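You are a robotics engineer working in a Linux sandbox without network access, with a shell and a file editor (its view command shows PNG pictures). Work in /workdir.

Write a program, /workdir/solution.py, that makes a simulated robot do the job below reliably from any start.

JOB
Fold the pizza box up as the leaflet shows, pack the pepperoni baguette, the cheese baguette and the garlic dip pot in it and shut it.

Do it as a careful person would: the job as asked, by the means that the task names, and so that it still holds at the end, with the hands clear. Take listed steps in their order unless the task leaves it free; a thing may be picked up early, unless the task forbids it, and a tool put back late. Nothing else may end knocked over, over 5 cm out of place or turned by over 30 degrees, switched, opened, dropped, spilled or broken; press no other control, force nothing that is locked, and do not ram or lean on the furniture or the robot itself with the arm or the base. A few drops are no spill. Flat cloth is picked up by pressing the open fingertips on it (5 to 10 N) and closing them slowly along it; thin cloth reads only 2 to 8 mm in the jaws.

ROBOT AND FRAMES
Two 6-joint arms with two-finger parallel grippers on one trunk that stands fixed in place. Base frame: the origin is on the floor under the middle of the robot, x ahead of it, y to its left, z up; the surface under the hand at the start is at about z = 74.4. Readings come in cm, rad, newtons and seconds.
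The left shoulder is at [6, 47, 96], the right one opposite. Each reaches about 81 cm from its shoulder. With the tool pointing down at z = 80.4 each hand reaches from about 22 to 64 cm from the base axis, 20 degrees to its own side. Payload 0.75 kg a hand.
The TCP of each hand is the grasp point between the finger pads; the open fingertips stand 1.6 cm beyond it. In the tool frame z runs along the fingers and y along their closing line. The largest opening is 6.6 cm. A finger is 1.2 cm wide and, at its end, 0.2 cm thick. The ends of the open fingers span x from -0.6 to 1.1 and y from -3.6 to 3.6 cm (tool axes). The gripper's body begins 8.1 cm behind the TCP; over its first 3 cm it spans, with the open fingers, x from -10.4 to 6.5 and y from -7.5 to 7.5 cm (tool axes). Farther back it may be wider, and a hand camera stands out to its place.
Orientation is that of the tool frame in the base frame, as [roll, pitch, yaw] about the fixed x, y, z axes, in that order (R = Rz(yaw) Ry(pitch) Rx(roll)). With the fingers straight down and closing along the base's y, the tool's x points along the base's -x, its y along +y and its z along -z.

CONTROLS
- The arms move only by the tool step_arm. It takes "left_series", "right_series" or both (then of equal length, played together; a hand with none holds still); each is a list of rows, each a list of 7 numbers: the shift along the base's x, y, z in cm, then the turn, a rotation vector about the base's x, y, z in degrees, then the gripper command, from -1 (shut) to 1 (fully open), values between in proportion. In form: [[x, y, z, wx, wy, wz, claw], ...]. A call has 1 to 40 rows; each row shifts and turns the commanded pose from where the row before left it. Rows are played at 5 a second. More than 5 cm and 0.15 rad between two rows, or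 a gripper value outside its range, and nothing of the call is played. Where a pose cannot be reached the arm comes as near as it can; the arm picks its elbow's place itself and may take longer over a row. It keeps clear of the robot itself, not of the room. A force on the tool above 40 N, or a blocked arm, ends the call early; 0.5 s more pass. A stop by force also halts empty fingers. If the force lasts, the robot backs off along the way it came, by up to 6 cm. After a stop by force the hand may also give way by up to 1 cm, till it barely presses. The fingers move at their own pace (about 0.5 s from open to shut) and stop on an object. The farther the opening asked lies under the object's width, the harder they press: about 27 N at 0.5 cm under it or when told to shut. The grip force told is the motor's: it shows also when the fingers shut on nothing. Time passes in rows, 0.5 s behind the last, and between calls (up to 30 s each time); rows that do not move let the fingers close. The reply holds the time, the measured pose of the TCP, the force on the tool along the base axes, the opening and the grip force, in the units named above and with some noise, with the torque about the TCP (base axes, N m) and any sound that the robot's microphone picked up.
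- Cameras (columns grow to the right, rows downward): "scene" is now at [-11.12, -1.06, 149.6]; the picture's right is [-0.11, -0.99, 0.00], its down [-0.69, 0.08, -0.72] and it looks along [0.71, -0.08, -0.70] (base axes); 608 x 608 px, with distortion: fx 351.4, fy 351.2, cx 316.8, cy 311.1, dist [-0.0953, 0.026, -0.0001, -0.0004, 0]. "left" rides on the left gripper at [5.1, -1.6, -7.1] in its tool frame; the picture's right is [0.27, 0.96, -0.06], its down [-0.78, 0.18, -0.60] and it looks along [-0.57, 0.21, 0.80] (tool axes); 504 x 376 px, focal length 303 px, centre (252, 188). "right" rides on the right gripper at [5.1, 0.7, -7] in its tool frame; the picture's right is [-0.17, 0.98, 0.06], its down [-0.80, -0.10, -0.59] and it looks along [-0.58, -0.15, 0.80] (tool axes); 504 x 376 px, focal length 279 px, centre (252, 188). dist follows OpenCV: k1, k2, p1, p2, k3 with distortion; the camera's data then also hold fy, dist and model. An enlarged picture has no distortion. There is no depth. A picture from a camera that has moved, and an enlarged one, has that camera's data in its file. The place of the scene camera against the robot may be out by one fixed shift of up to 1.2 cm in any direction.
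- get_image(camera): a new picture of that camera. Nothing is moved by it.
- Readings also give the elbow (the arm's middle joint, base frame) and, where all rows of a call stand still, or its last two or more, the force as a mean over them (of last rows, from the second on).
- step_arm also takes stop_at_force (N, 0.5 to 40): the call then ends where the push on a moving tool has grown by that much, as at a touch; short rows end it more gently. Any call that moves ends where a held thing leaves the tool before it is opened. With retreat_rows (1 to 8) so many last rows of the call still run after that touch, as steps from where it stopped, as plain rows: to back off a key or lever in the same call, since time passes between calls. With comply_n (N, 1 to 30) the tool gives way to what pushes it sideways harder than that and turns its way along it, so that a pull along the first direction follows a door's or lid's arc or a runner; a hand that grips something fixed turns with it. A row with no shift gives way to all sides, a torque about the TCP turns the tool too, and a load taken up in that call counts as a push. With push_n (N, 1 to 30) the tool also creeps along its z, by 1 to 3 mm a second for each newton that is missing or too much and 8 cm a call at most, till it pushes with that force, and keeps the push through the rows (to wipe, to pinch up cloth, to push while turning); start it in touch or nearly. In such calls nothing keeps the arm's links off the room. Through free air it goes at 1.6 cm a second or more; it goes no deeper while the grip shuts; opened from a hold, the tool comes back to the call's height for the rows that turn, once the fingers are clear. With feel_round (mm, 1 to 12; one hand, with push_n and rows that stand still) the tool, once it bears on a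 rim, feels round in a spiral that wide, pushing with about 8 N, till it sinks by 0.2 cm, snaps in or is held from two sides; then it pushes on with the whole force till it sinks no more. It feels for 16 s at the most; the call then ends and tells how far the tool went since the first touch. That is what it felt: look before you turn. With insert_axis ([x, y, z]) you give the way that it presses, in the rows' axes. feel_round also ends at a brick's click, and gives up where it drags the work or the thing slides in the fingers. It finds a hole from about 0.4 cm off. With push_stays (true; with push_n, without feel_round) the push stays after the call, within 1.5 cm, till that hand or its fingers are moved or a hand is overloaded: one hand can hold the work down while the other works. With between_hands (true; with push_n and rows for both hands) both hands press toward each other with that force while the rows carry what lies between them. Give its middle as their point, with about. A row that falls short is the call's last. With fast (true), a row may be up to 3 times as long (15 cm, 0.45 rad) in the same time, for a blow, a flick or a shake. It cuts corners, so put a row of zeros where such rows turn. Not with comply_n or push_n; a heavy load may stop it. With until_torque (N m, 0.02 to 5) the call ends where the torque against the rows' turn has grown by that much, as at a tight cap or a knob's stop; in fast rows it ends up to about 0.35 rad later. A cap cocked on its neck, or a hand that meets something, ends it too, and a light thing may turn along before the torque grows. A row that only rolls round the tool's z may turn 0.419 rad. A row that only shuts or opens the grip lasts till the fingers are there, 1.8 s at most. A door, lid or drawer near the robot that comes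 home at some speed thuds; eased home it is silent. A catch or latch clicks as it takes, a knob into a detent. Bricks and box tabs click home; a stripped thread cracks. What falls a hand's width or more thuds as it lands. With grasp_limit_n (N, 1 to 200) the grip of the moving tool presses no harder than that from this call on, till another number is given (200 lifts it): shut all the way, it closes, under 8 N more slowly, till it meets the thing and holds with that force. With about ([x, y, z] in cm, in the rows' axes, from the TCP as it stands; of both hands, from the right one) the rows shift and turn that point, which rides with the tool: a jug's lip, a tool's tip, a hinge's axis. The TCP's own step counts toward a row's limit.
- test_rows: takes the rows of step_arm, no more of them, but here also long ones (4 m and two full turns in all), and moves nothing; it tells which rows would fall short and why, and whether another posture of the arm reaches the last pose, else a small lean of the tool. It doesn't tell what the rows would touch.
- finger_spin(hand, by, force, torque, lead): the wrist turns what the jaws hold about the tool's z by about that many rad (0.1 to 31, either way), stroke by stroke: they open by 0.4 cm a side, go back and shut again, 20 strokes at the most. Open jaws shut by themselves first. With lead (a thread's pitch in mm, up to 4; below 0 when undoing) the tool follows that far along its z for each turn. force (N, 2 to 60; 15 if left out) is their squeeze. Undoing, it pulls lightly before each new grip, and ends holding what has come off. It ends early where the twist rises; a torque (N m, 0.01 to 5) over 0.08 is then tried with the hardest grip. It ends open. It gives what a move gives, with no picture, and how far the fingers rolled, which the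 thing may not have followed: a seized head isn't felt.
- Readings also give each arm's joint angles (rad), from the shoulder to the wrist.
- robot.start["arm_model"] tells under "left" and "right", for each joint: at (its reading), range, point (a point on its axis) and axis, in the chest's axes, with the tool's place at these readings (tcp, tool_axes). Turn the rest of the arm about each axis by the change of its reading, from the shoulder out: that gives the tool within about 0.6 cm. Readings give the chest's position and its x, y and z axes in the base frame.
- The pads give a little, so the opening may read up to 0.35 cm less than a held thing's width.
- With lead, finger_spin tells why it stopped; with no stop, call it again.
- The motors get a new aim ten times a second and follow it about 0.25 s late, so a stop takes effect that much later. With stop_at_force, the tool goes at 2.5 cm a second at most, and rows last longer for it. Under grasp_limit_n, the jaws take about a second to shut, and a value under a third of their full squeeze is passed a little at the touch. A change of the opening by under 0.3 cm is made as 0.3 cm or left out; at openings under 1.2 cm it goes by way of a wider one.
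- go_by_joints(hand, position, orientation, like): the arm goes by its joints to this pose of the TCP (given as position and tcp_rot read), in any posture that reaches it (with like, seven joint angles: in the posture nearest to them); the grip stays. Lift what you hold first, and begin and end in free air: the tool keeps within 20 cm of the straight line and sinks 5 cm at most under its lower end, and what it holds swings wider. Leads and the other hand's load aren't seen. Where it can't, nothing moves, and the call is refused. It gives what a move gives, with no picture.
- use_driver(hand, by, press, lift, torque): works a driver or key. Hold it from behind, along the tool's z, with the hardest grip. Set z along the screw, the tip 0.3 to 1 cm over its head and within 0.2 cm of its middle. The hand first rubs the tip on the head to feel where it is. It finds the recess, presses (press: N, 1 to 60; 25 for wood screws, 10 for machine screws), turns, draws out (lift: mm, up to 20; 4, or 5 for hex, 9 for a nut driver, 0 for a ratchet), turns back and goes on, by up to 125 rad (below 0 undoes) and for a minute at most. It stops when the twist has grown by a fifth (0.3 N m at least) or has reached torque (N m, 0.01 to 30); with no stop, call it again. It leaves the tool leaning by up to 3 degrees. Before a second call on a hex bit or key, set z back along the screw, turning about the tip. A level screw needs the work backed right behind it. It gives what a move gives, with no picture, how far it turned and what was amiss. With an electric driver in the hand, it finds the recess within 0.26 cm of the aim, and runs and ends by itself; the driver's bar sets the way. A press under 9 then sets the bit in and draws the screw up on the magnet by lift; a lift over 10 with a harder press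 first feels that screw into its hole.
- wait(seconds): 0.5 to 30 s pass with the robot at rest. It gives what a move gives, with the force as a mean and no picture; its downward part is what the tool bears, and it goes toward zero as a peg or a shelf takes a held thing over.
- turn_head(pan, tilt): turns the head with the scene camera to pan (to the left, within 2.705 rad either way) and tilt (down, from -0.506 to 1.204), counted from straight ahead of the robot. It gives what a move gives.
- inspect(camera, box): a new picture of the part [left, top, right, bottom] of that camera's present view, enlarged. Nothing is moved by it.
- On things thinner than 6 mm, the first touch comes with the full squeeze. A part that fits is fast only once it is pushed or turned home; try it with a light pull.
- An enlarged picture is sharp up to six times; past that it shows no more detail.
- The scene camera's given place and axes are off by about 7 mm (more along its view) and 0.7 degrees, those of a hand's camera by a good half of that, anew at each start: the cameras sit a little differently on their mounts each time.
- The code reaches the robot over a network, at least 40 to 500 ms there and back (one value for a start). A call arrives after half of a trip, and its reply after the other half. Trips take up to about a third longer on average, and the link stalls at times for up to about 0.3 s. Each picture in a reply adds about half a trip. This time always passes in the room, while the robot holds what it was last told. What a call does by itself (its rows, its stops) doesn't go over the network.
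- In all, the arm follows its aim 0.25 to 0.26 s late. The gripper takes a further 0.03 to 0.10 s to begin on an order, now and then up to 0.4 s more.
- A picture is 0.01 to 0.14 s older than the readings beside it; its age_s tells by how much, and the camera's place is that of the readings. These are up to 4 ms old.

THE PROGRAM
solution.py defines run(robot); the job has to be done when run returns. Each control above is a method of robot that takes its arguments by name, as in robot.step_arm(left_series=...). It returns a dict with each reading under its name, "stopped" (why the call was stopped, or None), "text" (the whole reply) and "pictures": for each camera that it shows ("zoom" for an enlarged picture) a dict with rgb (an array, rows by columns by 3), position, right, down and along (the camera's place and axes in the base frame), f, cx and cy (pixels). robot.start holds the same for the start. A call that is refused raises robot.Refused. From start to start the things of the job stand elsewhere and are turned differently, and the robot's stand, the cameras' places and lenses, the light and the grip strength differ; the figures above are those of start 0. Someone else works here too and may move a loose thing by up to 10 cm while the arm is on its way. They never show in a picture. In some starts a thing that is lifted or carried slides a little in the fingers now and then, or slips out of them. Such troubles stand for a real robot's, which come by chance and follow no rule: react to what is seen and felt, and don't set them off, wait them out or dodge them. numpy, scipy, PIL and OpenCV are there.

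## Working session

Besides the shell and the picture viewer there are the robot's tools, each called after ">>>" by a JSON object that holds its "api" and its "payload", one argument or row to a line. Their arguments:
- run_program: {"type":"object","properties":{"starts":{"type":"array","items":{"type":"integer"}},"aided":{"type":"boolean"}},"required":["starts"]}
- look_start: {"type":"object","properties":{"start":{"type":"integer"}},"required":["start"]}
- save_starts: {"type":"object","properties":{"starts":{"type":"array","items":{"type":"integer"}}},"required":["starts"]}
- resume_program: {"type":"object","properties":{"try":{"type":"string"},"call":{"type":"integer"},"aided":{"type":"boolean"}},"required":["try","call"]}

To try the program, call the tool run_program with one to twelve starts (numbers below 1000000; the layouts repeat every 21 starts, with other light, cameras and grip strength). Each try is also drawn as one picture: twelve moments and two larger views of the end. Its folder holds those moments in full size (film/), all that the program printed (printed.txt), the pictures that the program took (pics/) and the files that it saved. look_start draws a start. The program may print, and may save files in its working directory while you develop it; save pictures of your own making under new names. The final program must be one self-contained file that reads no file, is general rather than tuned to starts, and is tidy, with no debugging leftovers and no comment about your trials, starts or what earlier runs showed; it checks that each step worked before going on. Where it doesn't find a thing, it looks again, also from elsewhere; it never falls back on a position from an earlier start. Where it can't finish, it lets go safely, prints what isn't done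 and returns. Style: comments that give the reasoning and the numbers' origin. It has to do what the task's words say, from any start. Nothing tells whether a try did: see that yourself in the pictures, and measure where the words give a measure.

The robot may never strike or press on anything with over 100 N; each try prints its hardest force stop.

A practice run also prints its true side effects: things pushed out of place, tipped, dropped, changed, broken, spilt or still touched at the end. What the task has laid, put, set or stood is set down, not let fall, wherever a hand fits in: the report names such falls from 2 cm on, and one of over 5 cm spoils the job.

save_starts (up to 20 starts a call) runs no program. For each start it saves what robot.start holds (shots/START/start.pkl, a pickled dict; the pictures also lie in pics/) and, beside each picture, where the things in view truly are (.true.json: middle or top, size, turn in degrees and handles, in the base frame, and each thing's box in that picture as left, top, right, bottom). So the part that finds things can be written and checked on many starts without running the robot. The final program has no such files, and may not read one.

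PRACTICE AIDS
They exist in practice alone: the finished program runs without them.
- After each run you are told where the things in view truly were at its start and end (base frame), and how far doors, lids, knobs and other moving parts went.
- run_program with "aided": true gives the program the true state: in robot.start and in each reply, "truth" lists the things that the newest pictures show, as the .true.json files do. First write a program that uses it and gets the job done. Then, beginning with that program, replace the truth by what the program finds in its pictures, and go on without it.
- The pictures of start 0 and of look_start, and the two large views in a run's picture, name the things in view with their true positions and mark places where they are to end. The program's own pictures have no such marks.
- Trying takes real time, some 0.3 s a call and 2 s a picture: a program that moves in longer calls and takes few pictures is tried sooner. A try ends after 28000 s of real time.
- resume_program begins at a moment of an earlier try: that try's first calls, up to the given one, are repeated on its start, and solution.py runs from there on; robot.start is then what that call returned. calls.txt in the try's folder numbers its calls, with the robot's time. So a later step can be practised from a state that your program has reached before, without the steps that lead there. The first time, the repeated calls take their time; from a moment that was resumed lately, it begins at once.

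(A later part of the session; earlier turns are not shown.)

```bash
cd /workdir && cat build.sh && sh build.sh && wc -l solution.py && python3 -m pyflakes solution.py
```

```text
# sh build.sh            final
# sh build.sh dev [LAST [RUN CALL]]
cat src/*.py > solution.py
if [ "$1" = dev ]; then cat dev/wrap.py >> solution.py; echo "LAST=${2:-9}" >> solution.py
if [ -n "$3" ]; then echo "RESUME=('$3',$4)"; else echo "RESUME=None"; fi >> solution.py; fi
python3 -m py_compile solution.py
1733 solution.py
python3.13: No module named pyflakes
```

```bash
cd /workdir && cat src/a_arm.py src/b_box.py
```

```text
import copy
from collections import namedtuple
from contextlib import suppress
from functools import partial
from itertools import product

import cv2
import numpy as np
from scipy.spatial.distance import cdist
from scipy.spatial.transform import Rotation

HANDS = ("left", "right")
X, Y, Z = np.eye(3)


class Failed(Exception):
    """A step of the job could not be done."""


class Retry(Exception):
    """This go at a step has gone amiss; let go, look and begin it again."""


def rot(vector):
    """Matrix of a rotation vector (rad)."""
    return cv2.Rodrigues(np.asarray(vector, float))[0]


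def turn(axis, degrees):
    return rot(np.radians(degrees) * np.asarray(axis, float))


def rotvec(matrix):
    return Rotation.from_matrix(matrix).as_rotvec()


def unit(vector):
    return np.asarray(vector, float) / np.linalg.norm(vector)


# ------------------------------------------------------------------ the arms

# Lengths (cm) and the upper arm's crank (rad), from robot.start["arm_model"].
SHOULDER = {"left": np.array([6.0, 47.0, 96.0]), "right": np.array([6.0, -47.0, 96.0])}
UPPER_ARM, CRANK, FOREARM, HAND = 30.585, 0.196, 30.0, 19.97
LOWER_LIMIT = np.array([-3.05, -1.81, 0.03, -3.05, -1.83, -3.05])
UPPER_LIMIT = np.array([3.05, 1.22, 3.10, 3.05, 2.19, 3.05])
# All poses below are those of the point midway between the fingertips. This is
# its place in the tool frame, as the hand cameras see the fingers' ends.
TIP = np.array([0.25, 0.0, 1.52])
OPEN = 6.6
# The soft joints' stiffness (N m/rad), from the lag between command and reading.
STIFFNESS = np.array([65.0, 180.0, 182.0, 24.0, 78.0, 10.0])


def friction_limits(q):
    """Motor torques (N m) that turn the joints back and on; the shoulder's grow with its load."""
    load = max(np.sin(q[1] + CRANK), 0)
    return (-np.array([0.2, 1.63 + 2.65 * load, 1.4, 0.09, 0.3, 0.04]),
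            np.array([0.2, 0.82 + 1.3 * load, 1.2, 0.09, 0.3, 0.04]))


def forward(hand, q):
    """TCP, tool axes and Jacobian (per metre) at the joint angles q."""
    waist = rot(q[0] * Z)
    elbow = SHOULDER[hand] + waist @ rot((q[1] + CRANK) * Y)[:, 2] * UPPER_ARM
    fore = waist @ rot((q[1] + q[2]) * Y)
    wrist = elbow + fore[:, 2] * FOREARM
    rolled = fore @ rot(q[3] * Z)
    axes = rolled @ rot(q[4] * Y) @ rot(q[5] * Z)
    tcp = wrist + axes[:, 2] * HAND
    joint_axes = np.array([Z, waist[:, 1], waist[:, 1], fore[:, 2], rolled[:, 1], axes[:, 2]])
    levers = tcp - np.array([SHOULDER[hand], SHOULDER[hand], elbow, wrist, wrist, wrist])
    return tcp, axes, np.vstack([np.cross(joint_axes, levers / 100).T, joint_axes.T])


def inverse(hand, tcp, axes):
    """Joint angles with the elbow up; beyond its reach the arm comes out straight."""
    wrist = tcp - axes[:, 2] * HAND - SHOULDER[hand]
    cosine = (wrist @ wrist - UPPER_ARM ** 2 - FOREARM ** 2) / (2 * UPPER_ARM * FOREARM)
    bend = np.arccos(np.clip(cosine, -1, 1))
    waist = np.arctan2(wrist[1], wrist[0])
    upper = np.arctan2(np.hypot(*wrist[:2]), wrist[2]) - np.arctan2(
        FOREARM * np.sin(bend), UPPER_ARM + FOREARM * np.cos(bend))
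    m = (rot(waist * Z) @ rot((upper + bend) * Y)).T @ axes
    return np.array([waist, upper - CRANK, bend + CRANK, np.arctan2(m[1, 2], m[0, 2]),
                     np.arccos(np.clip(m[2, 2], -1, 1)), np.arctan2(m[2, 1], -m[2, 0])])


class Arm:
    """One arm: where its fingertips truly are, and the rows that take them along a path."""

    def __init__(self, name):
        self.name = name
        # True less read: six joint angles, the arm's place, the camera's place and turn, the fingertips' place.
        self.errors = np.zeros(18)
        self.flip = 1                   # -1 while the hand works turned half round its fingers' axis
        self.width = OPEN               # the opening last asked for
        self.push = np.zeros(3)         # the force last asked for
        self.friction = np.zeros(6)
        self.aim = self.command = None

    def read(self, reply):
        self.tcp = np.array(reply[self.name + "_position"])
        self.axes = Rotation.from_euler("xyz", reply[self.name + "_tcp_rot"]).as_matrix()
        self.q = inverse(self.name, self.tcp, self.axes)
        # A wrist that is bent the other way reaches the same pose, but not the ones that are planned from it.
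        self.bent_back = reply[self.name + "_joint angles"][-2] < 0
        self.opening = reply[self.name + "_grip_width"]
        self.force = np.array(reply[self.name + "_contact_force"])
        self.moment = np.array(reply[self.name + "_ft_torque"])
        # The force reading is the torque of the first three motors, carried to the wrist.
        jacobian = forward(self.name, self.q)[2]
        at_wrist = jacobian[:3, :3].T - np.cross(jacobian[3:, :3].T, self.axes[:, 2] * HAND / 100)
        self.torque = -at_wrist @ self.force

    def pose(self, q=None):
        """True place of the fingertips' middle and the true tool axes, now or at other readings."""
        tcp, axes, _ = forward(self.name, (self.q if q is None else q) + self.errors[:6])
        return tcp + self.errors[6:9] + axes @ (TIP + self.errors[15:]), axes

    def joints(self, tip, axes):
        """The readings at which the fingertips truly have this pose."""
        return inverse(self.name, tip - axes @ (TIP + self.errors[15:]) - self.errors[6:9], axes) - self.errors[:6]

    def command_for(self, q, torque):
        """The pose to command so that the joints rest at q while they exert this torque."""
        return forward(self.name, q + torque / STIFFNESS)[:2]

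    def carry_on(self):
        """Plan on from the measured pose, keeping up whatever force holds the hand there."""
        self.aim = self.pose()
        self.command = self.command_for(self.q, self.friction + forward(self.name, self.q)[2][:3].T @ self.push)

    def relax(self):
        """Plan on from the measured pose, and let the next row take the force off."""
        self.aim = self.pose()
        torque = np.r_[self.torque, self.friction[3:]]
        # The waist has next to no friction: what it reads unloaded is noise (0.3 N m).
        torque[0] *= abs(torque[0]) > 0.8
        self.command = self.command_for(self.q, torque)
        self.friction = np.clip(torque, *friction_limits(self.q))
        self.push = np.zeros(3)

    def rows(self, samples):
        """Rows for step_arm. Each joint is led by its friction and by the force asked for."""
        rows, before = [], self.joints(*self.aim)
        for tip, axes, width, push in samples:
            q = self.joints(tip, axes)
            # A joint that has to move 2 mrad (1 mm at the hand) gets the whole lead.
            low, high = friction_limits(q)
            self.friction = np.clip(self.friction + (q - before) / 0.002 * (high - low), low, high)
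            command = self.command_for(q, self.friction + forward(self.name, q)[2][:3].T @ push)
            row = np.r_[command[0] - self.command[0], np.degrees(rotvec(command[1] @ self.command[1].T))]
            # step_arm takes 5 cm and 8.6 degrees to a row.
            parts = int(np.ceil(max(np.linalg.norm(row[:3]) / 4.9, np.linalg.norm(row[3:]) / 8.5, 1)))
            rows += [[*(row / parts).tolist(), float(np.clip(2 * width / OPEN - 1, -1, 1))]] * parts
            self.aim, self.command, self.width, self.push, before = (tip, axes), command, width, push, q
        return rows


class Path:
    """The way of one hand, one sample to a row: fingertips, axes, opening, force exerted."""

    def __init__(self, arm):
        self.arm = arm
        self.tip, self.axes = arm.aim
        self.width, self.push = arm.width, arm.push
        self.samples = []

    def to(self, tip=None, axes=None, width=None, push=None, step=2.5, rows=1):
        """Go straight on, by at most `step` cm and 0.12 rad a row."""
        tip = self.tip if tip is None else np.asarray(tip, float)
        axes = self.axes if axes is None else axes
        width = self.width if width is None else width
        push = self.push if push is None else np.asarray(push, float)
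        spin = rotvec(axes @ self.axes.T)
        count = int(np.ceil(max(rows, np.linalg.norm(tip - self.tip) / step, np.linalg.norm(spin) / 0.12)))
        for t in np.arange(1, count + 1) / count:
            self.samples.append((self.tip + t * (tip - self.tip), rot(t * spin) @ self.axes,
                                 self.width + t * (width - self.width), self.push + t * (push - self.push)))
        self.tip, self.axes, self.width, self.push = tip, axes, width, push
        return self

    def swing(self, tip, axes, width=None):
        """Go straight on in free air. The wrist's joints turn evenly, so that it neither winds up nor snaps over."""
        arm, start = self.arm, self.tip
        q = arm.joints(start, self.axes)
        wrist = (arm.joints(tip, axes) - q)[3:]
        count = int(np.ceil(max(1, np.linalg.norm(tip - start) / 3, np.abs(wrist).sum() / 0.118)))
        for point in np.linspace(start, tip, count + 1)[1:-1]:
            q[3:] += wrist / count
            # Newton's method on the first three joints brings the fingertips back on their line.
            for _ in range(2):
                lag = (point - arm.pose(q)[0]) / 100
                q[:3] += np.linalg.lstsq(forward(arm.name, q)[2][:3, :3], lag, rcond=0.03)[0]
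            self.to(point, arm.pose(q)[1], width, step=3.1)
        return self.to(tip, axes, width, step=3.1)


# ------------------------------------------------------------------- the box

# The box frame lies on the table under the middle of the base: x runs away from
# the robot, y toward the lid. Where the lid lies to the right it is a mirrored
# frame, so the same moves serve with the hands' parts swapped.
NEAR, FAR = -1, 1
WHICH = {NEAR: "near", FAR: "far"}
# Measures (cm) of the blank, taken from enlarged pictures of it lying flat.
CARD = 0.3
SIDE_X, WING_X, EAR_Y, WALL_Y, LID_Y, FLAP_Y = 10.17, 9.7, 10.33, 10.66, 15.45, 35.74
WALL, STRIP, LID, WING = 4.8, 0.69, 20.3, 4.0


def blank():
    """The panels: name -> (parent, a point of its crease, the way it extends, its outline)."""
    def whole(half):
        return half + [(-x, y) for x, y in half[::-1]]

    panels = {
        "base": (None, (0, 0), Y, whole([(SIDE_X, -WALL_Y), (SIDE_X, WALL_Y)])),
        "front wall": ("base", (0, -WALL_Y), -Y, whole([(10.25, -15.46), (10.25, -WALL_Y)])),
        "top strip": ("front wall", (0, -15.46), -Y, whole([(9.9, -16.15), (9.9, -15.46)])),
        "inner wall": ("top strip", (0, -16.15), -Y, whole(
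            [(3.75, -20.65), (4.0, -20.95), (7.15, -20.95), (7.4, -20.65), (9.6, -20.65), (9.9, -16.15)])),
        "back wall": ("base", (0, WALL_Y), Y, whole([(10.25, WALL_Y), (10.25, LID_Y)])),
        "lid": ("back wall", (0, LID_Y), Y, whole([(9.85, LID_Y), (9.85, FLAP_Y)])),
        "flap": ("lid", (0, FLAP_Y), Y, whole([(9.3, FLAP_Y), (8.1, 39.75)])),
    }
    for s, which in WHICH.items():
        for name, parent, (x, y), outward, outline in (
                ("side", "base", (SIDE_X, 0), s * X,
                 [(SIDE_X, -EAR_Y), (14.97, -EAR_Y), (14.97, EAR_Y), (SIDE_X, EAR_Y)]),
                ("front ear", f"{which} side", (0, -EAR_Y), -Y,
                 [(10.45, -16.25), (13.75, -16.25), (14.8, -14.25), (14.8, -EAR_Y), (10.45, -EAR_Y)]),
                ("back ear", f"{which} side", (0, EAR_Y), Y,
                 [(10.45, EAR_Y), (14.8, EAR_Y), (14.8, 13.8), (13.75, 15.8), (10.45, 15.8)]),
                ("wing", "lid", (WING_X, 0), s * X, [(WING_X, 15.95), (10.6, 16.2), (11.45, 16.8), (12.45, 18.05),
                                                     (13.7, 20.4), (13.7, 33.5), (WING_X, 35.1)])):
            panels[f"{which} {name}"] = parent, (s * x, y), outward, [(s * u, v) for u, v in outline[::s]]
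    return panels


def rim_samples(spacing=0.5):
    """Points along all outlines of the flat blank: panel's number, place, outward direction, cut or creased."""
    samples = []
    for number, (name, (*_, outline)) in enumerate(PANELS.items()):
        creases = [panel[1:3] for other, panel in PANELS.items() if panel[0] and name in (other, panel[0])]
        corners = np.c_[outline, np.zeros(len(outline))]
        for a, b in zip(corners, np.roll(corners, -1, 0)):
            cut = all(abs((np.array([a, b]) - (*point, 0)) @ outward).max() > 0.2 for point, outward in creases)
            count = int(np.linalg.norm(b - a) / spacing)
            samples += [(number, a + (i + 0.5) / count * (b - a), unit(np.cross(b - a, Z)), cut) for i in range(count)]
    return [np.array(column) for column in zip(*samples)]


PANELS = blank()
CREASES = list(PANELS)[1:]
RIM_PANEL, RIM_POINT, RIM_OUTWARD, RIM_CUT = rim_samples()


def rising(outward, degrees):
    """The way a panel extends once it is folded by this much; 90 more gives its inner face's normal."""
    return outward * np.cos(np.radians(degrees)) + Z * np.sin(np.radians(degrees))


def on_card(crease, outward, *links, off=0.0):
    """The point that is reached from a crease over (fold, length) links, `off` from the card on its outside."""
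    point, total = np.array([*crease, CARD / 2]), 0
    for degrees, length in links:
        total += degrees
        point = point + length * rising(outward, total)
    return point - off * rising(outward, total + 90)


class Box:
    """Where the box lies and how far each crease is folded (degrees)."""

    def __init__(self, origin, yaw, lid_side, angles=None):
        self.origin, self.yaw, self.lid_side = np.asarray(origin, float), yaw, lid_side
        self.basis = turn(Z, yaw) @ np.diag([1.0, lid_side, 1.0])
        self.angles = angles or dict.fromkeys(CREASES, 0.0)

    def moved(self, shift=(0, 0, 0), yaw=0.0, angles=()):
        return Box(self.origin + shift, self.yaw + yaw, self.lid_side, {**self.angles, **dict(angles)})

    def apart(self, other):
        """How far the card has to go, at most, to lie where another box lies."""
        ends = [(0, -21, 0), (0, 40, 0)]
        return np.linalg.norm(self.place(ends) - other.place(ends), axis=1).max()

    def place(self, points):
        return np.asarray(points, float) @ self.basis.T + self.origin

    def local(self, points):
        return (np.asarray(points, float) - self.origin) @ self.basis

    def frames(self):
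        """For each panel, the matrix and shift that take a point of the flat blank to the room."""
        frames = {"base": (self.basis, self.origin + Z * CARD / 2)}
        for name in CREASES:
            parent, crease, (x, y, _), _ = PANELS[name]
            matrix, shift = frames[parent]
            folded = matrix @ turn((y, -x, 0), self.angles[name])
            frames[name] = folded, shift + (matrix - folded)[:, :2] @ crease
        return [np.array(column) for column in zip(*frames.values())]

    def rim(self):
        """The rim samples in the room: place (in the middle of the card), outward direction, panel's normal."""
        matrix, shift = (part[RIM_PANEL] for part in self.frames())
        return (np.einsum("nij,nj->ni", matrix, RIM_POINT) + shift,
                np.einsum("nij,nj->ni", matrix, RIM_OUTWARD), matrix[:, :, 2])

    def corners(self):
        """For each panel, the corners of both its faces in the room."""
        return [np.array([(x, y, z * CARD / 2) for x, y in panel[3] for z in (-1, 1)]) @ matrix.T + shift
                for panel, matrix, shift in zip(PANELS.values(), *self.frames())]
```

>>> {"api": "run_program", "payload": {
  "starts": [200,201,202,203,204]
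}}

```text
start 200: the program ran to its end; ended at 1928 s after 841 calls; force stops 6, the hardest at 47 N; side effects: none; picture: runs/076_start200/film.png
truly, at the start (base frame, cm): pizza box middle [36.1, -9.1, 73.5], turned -15.0 degrees; pepperoni baguette middle [33.3, -46.5, 74.6], turned -25.0 degrees; pizza box inside top [36.2, -8.9, 73.6], turned -15.0 degrees; cheese baguette middle [35.2, -39.5, 74.6], turned 163.0 degrees; garlic dip pot middle [27.7, 20.2, 74.5], turned 157.0 degrees; pizza box left side middle [24.0, -5.9, 73.5], turned to 0.0 degrees (shut 90.0, open 0.0); pizza box left back ear middle [27.3, 6.7, 73.5], turned to 0.0 degrees (shut 90.0, open 0.0); pizza box back wall middle [39.4, 3.5, 73.5], turned to -0.0 degrees (shut 90.0, open 0.0); pizza box left front ear middle [20.6, -18.7, 73.5], turned to -0.0 degrees (shut 90.0, open 0.0); pizza box inner wall middle [31.4, -27.0, 73.5], turned to 0.0 degrees (shut 90.0, open 0.0); baking tray middle [34.1, -44.2, 73.8], turned -32.0 degrees; pizza box wall top middle [32.1, -24.4, 73.5], turned to 0.0 degrees (shut 90.0, open 0.0); pizza box front wall middle [32.8, -21.8, 73.5], turned to -0.0 degrees (shut 90.0, open 0.0); pizza box right front ear middle [44.9, -25.1, 73.5], turned to -0.0 degrees (shut 90.0, open 0.0); pizza box left lid wing middle [31.5, 18.9, 73.5], turned to 0.0 degrees (shut 90.0, open 0.0); pizza box right side middle [48.3, -12.3, 73.5], turned to 0.0 degrees (shut 90.0, open 0.0)
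truly, at the end (base frame, cm): pizza box middle [43.0, -7.4, 73.5], turned -4.0 degrees; garlic dip pot middle [43.5, -1.3, 74.8], turned -99.0 degrees; baking tray middle [34.1, -44.2, 73.9], turned -32.0 degrees
truly, parts that move: pizza box left side turns from 90 (shut) to 0 (open) degrees: 0 at the start, 0 to 130.6 on the way, 89.4 at the end; pizza box left back ear turns from 90 (shut) to 0 (open) degrees: 0 at the start, -0.8 to 172 on the way, 89.5 at the end; pizza box back wall turns from 90 (shut) to 0 (open) degrees: -0 at the start, -5.8 to 90.6 on the way, 88.5 at the end; pizza box left front ear turns from 90 (shut) to 0 (open) degrees: -0 at the start, -0 to 172 on the way, 89.6 at the end; pizza box inner wall turns from 90 (shut) to 0 (open) degrees: 0 at the start, 0 to 108.9 on the way, 94.3 at the end; pizza box wall top turns from 90 (shut) to 0 (open) degrees: 0 at the start, -0.1 to 101.7 on the way, 84.9 at the end; pizza box front wall turns from 90 (shut) to 0 (open) degrees: -0 at the start, -2.7 to 91 on the way, 89.4 at the end; pizza box right front ear turns from 90 (shut) to 0 (open) degrees: -0 at the start, -4.7 to 172 on the way, 89.6 at the end
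Letting go and looking again: the ear slid off the finger.
The box is folded, packed and shut.

start 201: the program ran to its end; ended at 2273 s after 861 calls; force stops 1, the hardest at 40 N; side effects: none; picture: runs/076_start201/film.png
truly, at the start (base frame, cm): pizza box middle [47.2, -3.8, 74.8], turned 19.0 degrees; pepperoni baguette middle [67.8, -46.6, 75.9], turned -21.0 degrees; pizza box inside top [47.1, -3.7, 74.9], turned 19.0 degrees; cheese baguette middle [71.6, -35.5, 75.9], turned 156.0 degrees; garlic dip pot middle [38.3, 47.2, 75.9], turned -109.0 degrees; pizza box left back ear middle [31.0, 4.3, 74.8], turned to 0.0 degrees (shut 90.0, open 0.0); pizza box left lid wing middle [27.7, 16.8, 74.8], turned to 0.0 degrees (shut 90.0, open 0.0); pizza box back wall middle [42.9, 8.5, 74.8], turned to -0.0 degrees (shut 90.0, open 0.0); pizza box lid middle [38.7, 20.3, 74.8], turned to 0.0 degrees (shut 90.0, open 0.0); pizza box left side middle [35.3, -8.0, 74.8], turned to 0.0 degrees (shut 90.0, open 0.0); pizza box lid flap middle [34.7, 31.8, 74.8], turned to 0.0 degrees (shut 90.0, open 0.0); pizza box right lid wing middle [49.5, 24.5, 74.8], turned to 0.0 degrees (shut 90.0, open 0.0); pizza box right back ear middle [54.7, 12.6, 74.8], turned to 0.0 degrees (shut 90.0, open 0.0); pizza box left front ear middle [39.7, -20.5, 74.8], turned to -0.0 degrees (shut 90.0, open 0.0)
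truly, at the end (base frame, cm): pizza box middle [43.7, -10.5, 74.8], turned -1.0 degrees; garlic dip pot middle [44.0, -4.0, 76.2], turned -110.0 degrees
truly, parts that move: pizza box left back ear turns from 90 (shut) to 0 (open) degrees: 0 at the start, -18.8 to 172 on the way, 90 at the end; pizza box left lid wing turns from 90 (shut) to 0 (open) degrees: 0 at the start, 0 to 153.2 on the way, 89.6 at the end; pizza box back wall turns from 90 (shut) to 0 (open) degrees: -0 at the start, -2.7 to 90.8 on the way, 87.5 at the end; pizza box lid turns from 90 (shut) to 0 (open) degrees: 0 at the start, -2.3 to 93.9 on the way, 93.9 at the end; pizza box left side turns from 90 (shut) to 0 (open) degrees: 0 at the start, 0 to 142.7 on the way, 89.7 at the end; pizza box lid flap turns from 90 (shut) to 0 (open) degrees: 0 at the start, 0 to 132.7 on the way, 85.9 at the end; pizza box right lid wing turns from 90 (shut) to 0 (open) degrees: 0 at the start, 0 to 159.4 on the way, 93.1 at the end; pizza box right back ear turns from 90 (shut) to 0 (open) degrees: 0 at the start, -18.8 to 172 on the way, 91 at the end
The box is folded, packed and shut.

start 202: the program ran to its end; ended at 1847 s after 761 calls; force stops 1, the hardest at 40 N; side effects: none; picture: runs/076_start202/film.png
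truly, at the start (base frame, cm): pizza box middle [42.5, -9.9, 73.4], turned 30.0 degrees; pepperoni baguette middle [43.2, -41.0, 74.6], turned 31.0 degrees; pizza box inside top [42.4, -9.7, 73.6], turned 30.0 degrees; cheese baguette middle [49.6, -48.3, 74.6], turned 55.0 degrees; garlic dip pot middle [35.3, 44.9, 74.6], turned 150.0 degrees; pizza box back wall middle [36.0, 1.5, 73.4], turned to -0.0 degrees (shut 90.0, open 0.0); pizza box lid middle [29.8, 12.4, 73.4], turned to 0.0 degrees (shut 90.0, open 0.0); pizza box right back ear middle [46.9, 7.6, 73.4], turned to 0.0 degrees (shut 90.0, open 0.0); pizza box left back ear middle [25.1, -4.8, 73.4], turned to 0.0 degrees (shut 90.0, open 0.0); pizza box right lid wing middle [39.7, 18.4, 73.4], turned to 0.0 degrees (shut 90.0, open 0.0); pizza box left front ear middle [38.1, -27.6, 73.4], turned to -0.0 degrees (shut 90.0, open 0.0); pizza box left lid wing middle [19.5, 6.9, 73.4], turned to 0.0 degrees (shut 90.0, open 0.0); pizza box left side middle [31.5, -16.1, 73.4], turned to 0.0 degrees (shut 90.0, open 0.0); pizza box right side middle [53.4, -3.7, 73.4], turned to 0.0 degrees (shut 90.0, open 0.0); pizza box lid flap middle [23.8, 22.9, 73.4], turned to 0.0 degrees (shut 90.0, open 0.0); pizza box front wall middle [48.9, -21.3, 73.4], turned to -0.0 degrees (shut 90.0, open 0.0)
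truly, at the end (base frame, cm): pizza box middle [43.1, -9.3, 73.4], turned 4.0 degrees; garlic dip pot middle [43.0, -3.4, 74.9], turned 154.0 degrees; baking tray middle [45.1, -45.1, 73.8], turned 59.0 degrees
truly, parts that move: pizza box back wall turns from 90 (shut) to 0 (open) degrees: -0 at the start, -0 to 90.7 on the way, 87.5 at the end; pizza box lid turns from 90 (shut) to 0 (open) degrees: 0 at the start, -2.5 to 93.8 on the way, 93.8 at the end; pizza box right back ear turns from 90 (shut) to 0 (open) degrees: 0 at the start, -17.2 to 172 on the way, 89.5 at the end; pizza box left back ear turns from 90 (shut) to 0 (open) degrees: 0 at the start, -9.9 to 172 on the way, 89.5 at the end; pizza box right lid wing turns from 90 (shut) to 0 (open) degrees: 0 at the start, 0 to 167.3 on the way, 97.1 at the end; pizza box left front ear turns from 90 (shut) to 0 (open) degrees: -0 at the start, -9.9 to 172 on the way, 89.6 at the end; pizza box left lid wing turns from 90 (shut) to 0 (open) degrees: 0 at the start, 0 to 158.5 on the way, 92.5 at the end; pizza box left side turns from 90 (shut) to 0 (open) degrees: 0 at the start, 0 to 139.2 on the way, 90.9 at the end
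The box is folded, packed and shut.

start 203: the program ran to its end; ended at 1875 s after 754 calls; force stops 1, the hardest at 40 N; side effects: none; picture: runs/076_start203/film.png
truly, at the start (base frame, cm): pizza box middle [37.2, 8.2, 74.7], turned -162.0 degrees; pepperoni baguette middle [66.4, -46.8, 75.9], turned 28.0 degrees; pizza box inside top [37.3, 8.1, 74.9], turned -162.0 degrees; cheese baguette middle [59.7, -43.6, 75.9], turned -131.0 degrees; garlic dip pot middle [35.5, 35.4, 75.8], turned 77.0 degrees; pizza box right lid wing middle [34.1, -20.0, 74.7], turned to 0.0 degrees (shut 90.0, open 0.0); pizza box lid middle [45.1, -16.2, 74.7], turned to 0.0 degrees (shut 90.0, open 0.0); pizza box right side middle [25.2, 4.4, 74.7], turned to 0.0 degrees (shut 90.0, open 0.0); pizza box front wall middle [33.2, 20.7, 74.7], turned to -0.0 degrees (shut 90.0, open 0.0); pizza box right back ear middle [29.3, -8.0, 74.7], turned to 0.0 degrees (shut 90.0, open 0.0); pizza box lid flap middle [48.8, -27.7, 74.7], turned to 0.0 degrees (shut 90.0, open 0.0); pizza box wall top middle [32.3, 23.3, 74.7], turned to 0.0 degrees (shut 90.0, open 0.0); pizza box back wall middle [41.2, -4.2, 74.7], turned to -0.0 degrees (shut 90.0, open 0.0); pizza box left side middle [49.2, 12.1, 74.7], turned to 0.0 degrees (shut 90.0, open 0.0); pizza box right front ear middle [21.2, 17.0, 74.7], turned to -0.0 degrees (shut 90.0, open 0.0); pizza box inner wall middle [31.5, 25.8, 74.7], turned to 0.0 degrees (shut 90.0, open 0.0)
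truly, at the end (base frame, cm): pizza box middle [42.4, 9.7, 74.7], turned -180.0 degrees; garlic dip pot middle [42.3, 15.4, 76.1], turned 78.0 degrees; paper napkins middle [68.2, 60.1, 81.5], turned -70.0 degrees; baking tray middle [62.9, -45.1, 75.1], turned 65.0 degrees
truly, parts that move: pizza box right lid wing turns from 90 (shut) to 0 (open) degrees: 0 at the start, 0 to 161.3 on the way, 94.4 at the end; pizza box lid turns from 90 (shut) to 0 (open) degrees: 0 at the start, -2.4 to 94.2 on the way, 94.2 at the end; pizza box right side turns from 90 (shut) to 0 (open) degrees: 0 at the start, 0 to 136.9 on the way, 90.1 at the end; pizza box front wall turns from 90 (shut) to 0 (open) degrees: -0 at the start, -1 to 91.5 on the way, 89.4 at the end; pizza box right back ear turns from 90 (shut) to 0 (open) degrees: 0 at the start, -5.4 to 172 on the way, 89.4 at the end; pizza box lid flap turns from 90 (shut) to 0 (open) degrees: 0 at the start, 0 to 107.8 on the way, 85.6 at the end; pizza box wall top turns from 90 (shut) to 0 (open) degrees: 0 at the start, -0.2 to 104.5 on the way, 83.8 at the end; pizza box back wall turns from 90 (shut) to 0 (open) degrees: -0 at the start, -0 to 90.7 on the way, 87.5 at the end
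The box is folded, packed and shut.

start 204: the program ran to its end; ended at 2180 s after 943 calls; force stops 1, the hardest at 40 N; side effects: none; picture: runs/076_start204/film.png
truly, at the start (base frame, cm): pizza box middle [48.6, -1.0, 73.4], turned 13.0 degrees; pepperoni baguette middle [50.9, -32.6, 74.6], turned 112.0 degrees; pizza box inside top [48.5, -0.8, 73.5], turned 13.0 degrees; cheese baguette middle [58.5, -40.2, 74.6], turned -139.0 degrees; garlic dip pot middle [64.2, 43.2, 74.4], turned -44.0 degrees; pizza box left front ear middle [39.5, -16.8, 73.4], turned to -0.0 degrees (shut 90.0, open 0.0); pizza box wall top middle [52.3, -16.4, 73.4], turned to 0.0 degrees (shut 90.0, open 0.0); pizza box left side middle [36.4, -3.9, 73.4], turned to 0.0 degrees (shut 90.0, open 0.0); pizza box front wall middle [51.6, -13.7, 73.4], turned to -0.0 degrees (shut 90.0, open 0.0); pizza box inner wall middle [52.9, -19.0, 73.4], turned to 0.0 degrees (shut 90.0, open 0.0); pizza box left back ear middle [33.4, 8.8, 73.4], turned to 0.0 degrees (shut 90.0, open 0.0); pizza box left lid wing middle [31.3, 21.6, 73.4], turned to 0.0 degrees (shut 90.0, open 0.0); pizza box back wall middle [45.5, 11.7, 73.4], turned to -0.0 degrees (shut 90.0, open 0.0); baking tray middle [54.6, -35.6, 73.7], turned 51.0 degrees; pizza box lid middle [42.6, 23.9, 73.4], turned to 0.0 degrees (shut 90.0, open 0.0); pizza box right front ear middle [63.9, -11.0, 73.4], turned to -0.0 degrees (shut 90.0, open 0.0)
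truly, at the end (base frame, cm): pizza box middle [41.0, -9.2, 73.4], turned -1.0 degrees; garlic dip pot middle [41.0, -3.4, 74.7], turned -90.0 degrees; baking tray middle [54.6, -35.6, 73.7], turned 51.0 degrees
truly, parts that move: pizza box left front ear turns from 90 (shut) to 0 (open) degrees: -0 at the start, -0.1 to 172 on the way, 89.6 at the end; pizza box wall top turns from 90 (shut) to 0 (open) degrees: 0 at the start, -0.1 to 100.7 on the way, 84.5 at the end; pizza box left side turns from 90 (shut) to 0 (open) degrees: 0 at the start, 0 to 134.1 on the way, 90.8 at the end; pizza box front wall turns from 90 (shut) to 0 (open) degrees: -0 at the start, -1.7 to 91.4 on the way, 89.4 at the end; pizza box inner wall turns from 90 (shut) to 0 (open) degrees: 0 at the start, 0 to 109.6 on the way, 94.6 at the end; pizza box left back ear turns from 90 (shut) to 0 (open) degrees: 0 at the start, 0 to 172 on the way, 89.5 at the end; pizza box left lid wing turns from 90 (shut) to 0 (open) degrees: 0 at the start, 0 to 163.6 on the way, 96 at the end; pizza box back wall turns from 90 (shut) to 0 (open) degrees: -0 at the start, -5.2 to 90.7 on the way, 87.5 at the end
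The box is folded, packed and shut.
```

View /workdir/runs/076_start200/film.png

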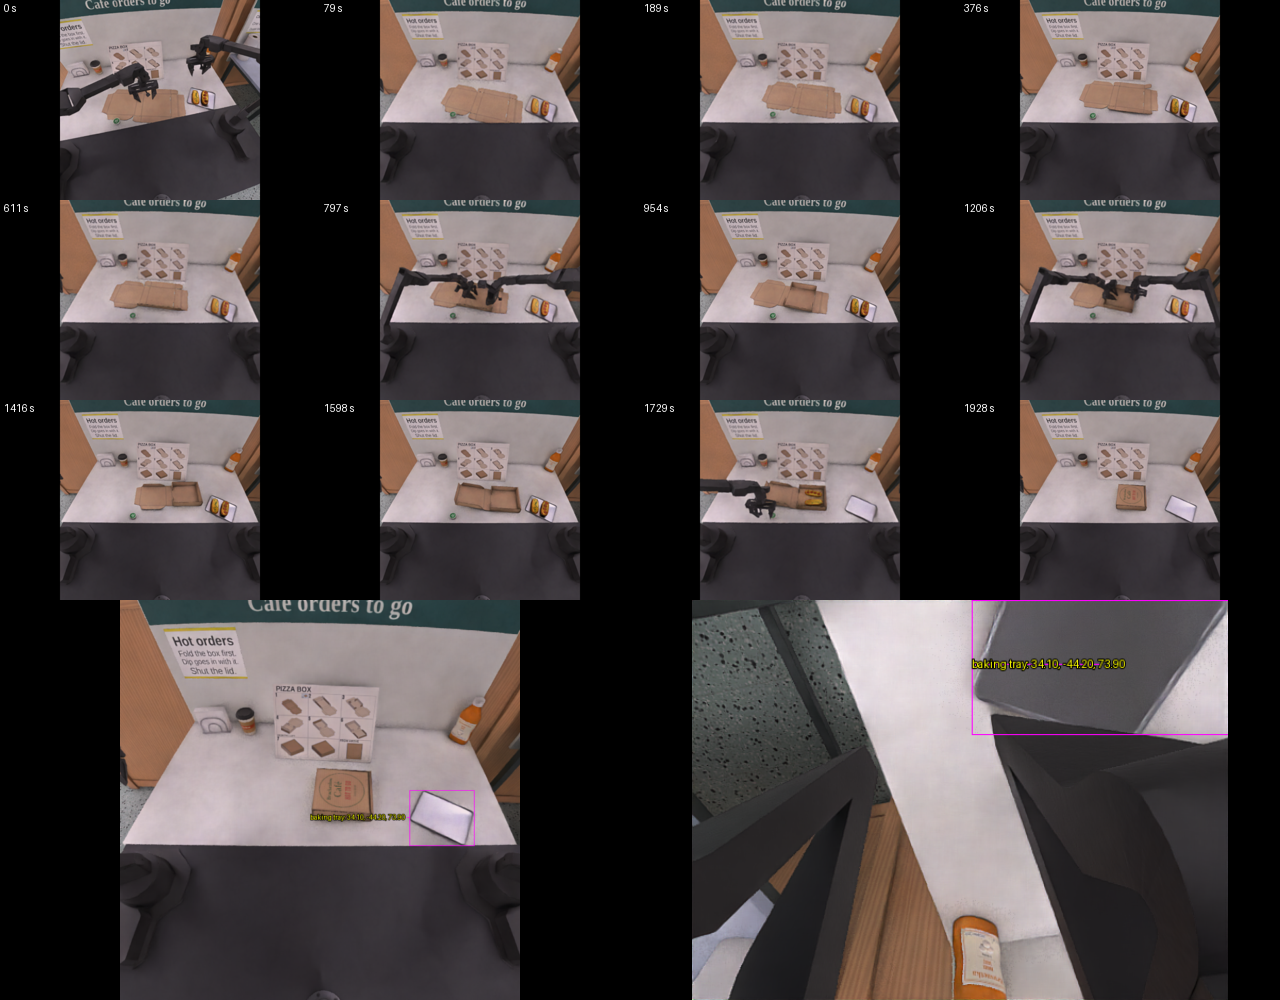

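```bash
cd /workdir && mkdir -p bak/076 && cp -r src solution.py bak/076/ && ls runs/076_start200 runs/076_start200/film && ls runs/076_start200/pics | tail -8
```

```text
runs/076_start200:
calls.txt
film
film.png
pics
printed.txt
solution.py

runs/076_start200/film:
00_0s.png
01_79s.png
02_189s.png
03_376s.png
04_611s.png
05_797s.png
06_954s.png
07_1206s.png
08_1416s.png
09_1598s.png
10_1729s.png
11_1928s.png
832_zoom.json
832_zoom.png
833_zoom.json
833_zoom.png
835_zoom.json
835_zoom.png
889_zoom.json
889_zoom.png
```

```bash
cd /workdir && cat mont.py; for s in 200 201 202 203 204; do ls runs/076_start$s/pics/*zoom.png | tail -2; done > /tmp/fl.txt; cat /tmp/fl.txt; python3 mont.py 4 0.6 $(cat /tmp/fl.txt)
```

```text
import sys
from PIL import Image, ImageDraw
def mont(files,out,cols=3,scale=1.0):
    ims=[Image.open(f).convert('RGB') for f in files]
    w=int(max(i.width for i in ims)*scale); h=int(max(i.height for i in ims)*scale)
    rows=(len(ims)+cols-1)//cols
    W=Image.new('RGB',(w*min(cols,len(ims)),h*rows))
    for i,m in enumerate(ims):
        m=m.resize((int(m.width*scale),int(m.height*scale)),Image.LANCZOS)
        d=ImageDraw.Draw(m); d.text((3,3),'/'.join(files[i].split('/')[-2:])[-45:],fill=(255,255,0),stroke_width=1,stroke_fill=(0,0,0))
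        W.paste(m,(w*(i%cols),h*(i//cols)))
    W.save(out)
if __name__=='__main__':
    mont(sys.argv[3:],'/tmp/m.png',int(sys.argv[1]),float(sys.argv[2]))
runs/076_start200/pics/835_zoom.png
runs/076_start200/pics/889_zoom.png
runs/076_start201/pics/855_zoom.png
runs/076_start201/pics/909_zoom.png
runs/076_start202/pics/755_zoom.png
runs/076_start202/pics/807_zoom.png
runs/076_start203/pics/747_zoom.png
runs/076_start203/pics/800_zoom.png
runs/076_start204/pics/936_zoom.png
runs/076_start204/pics/988_zoom.png
```

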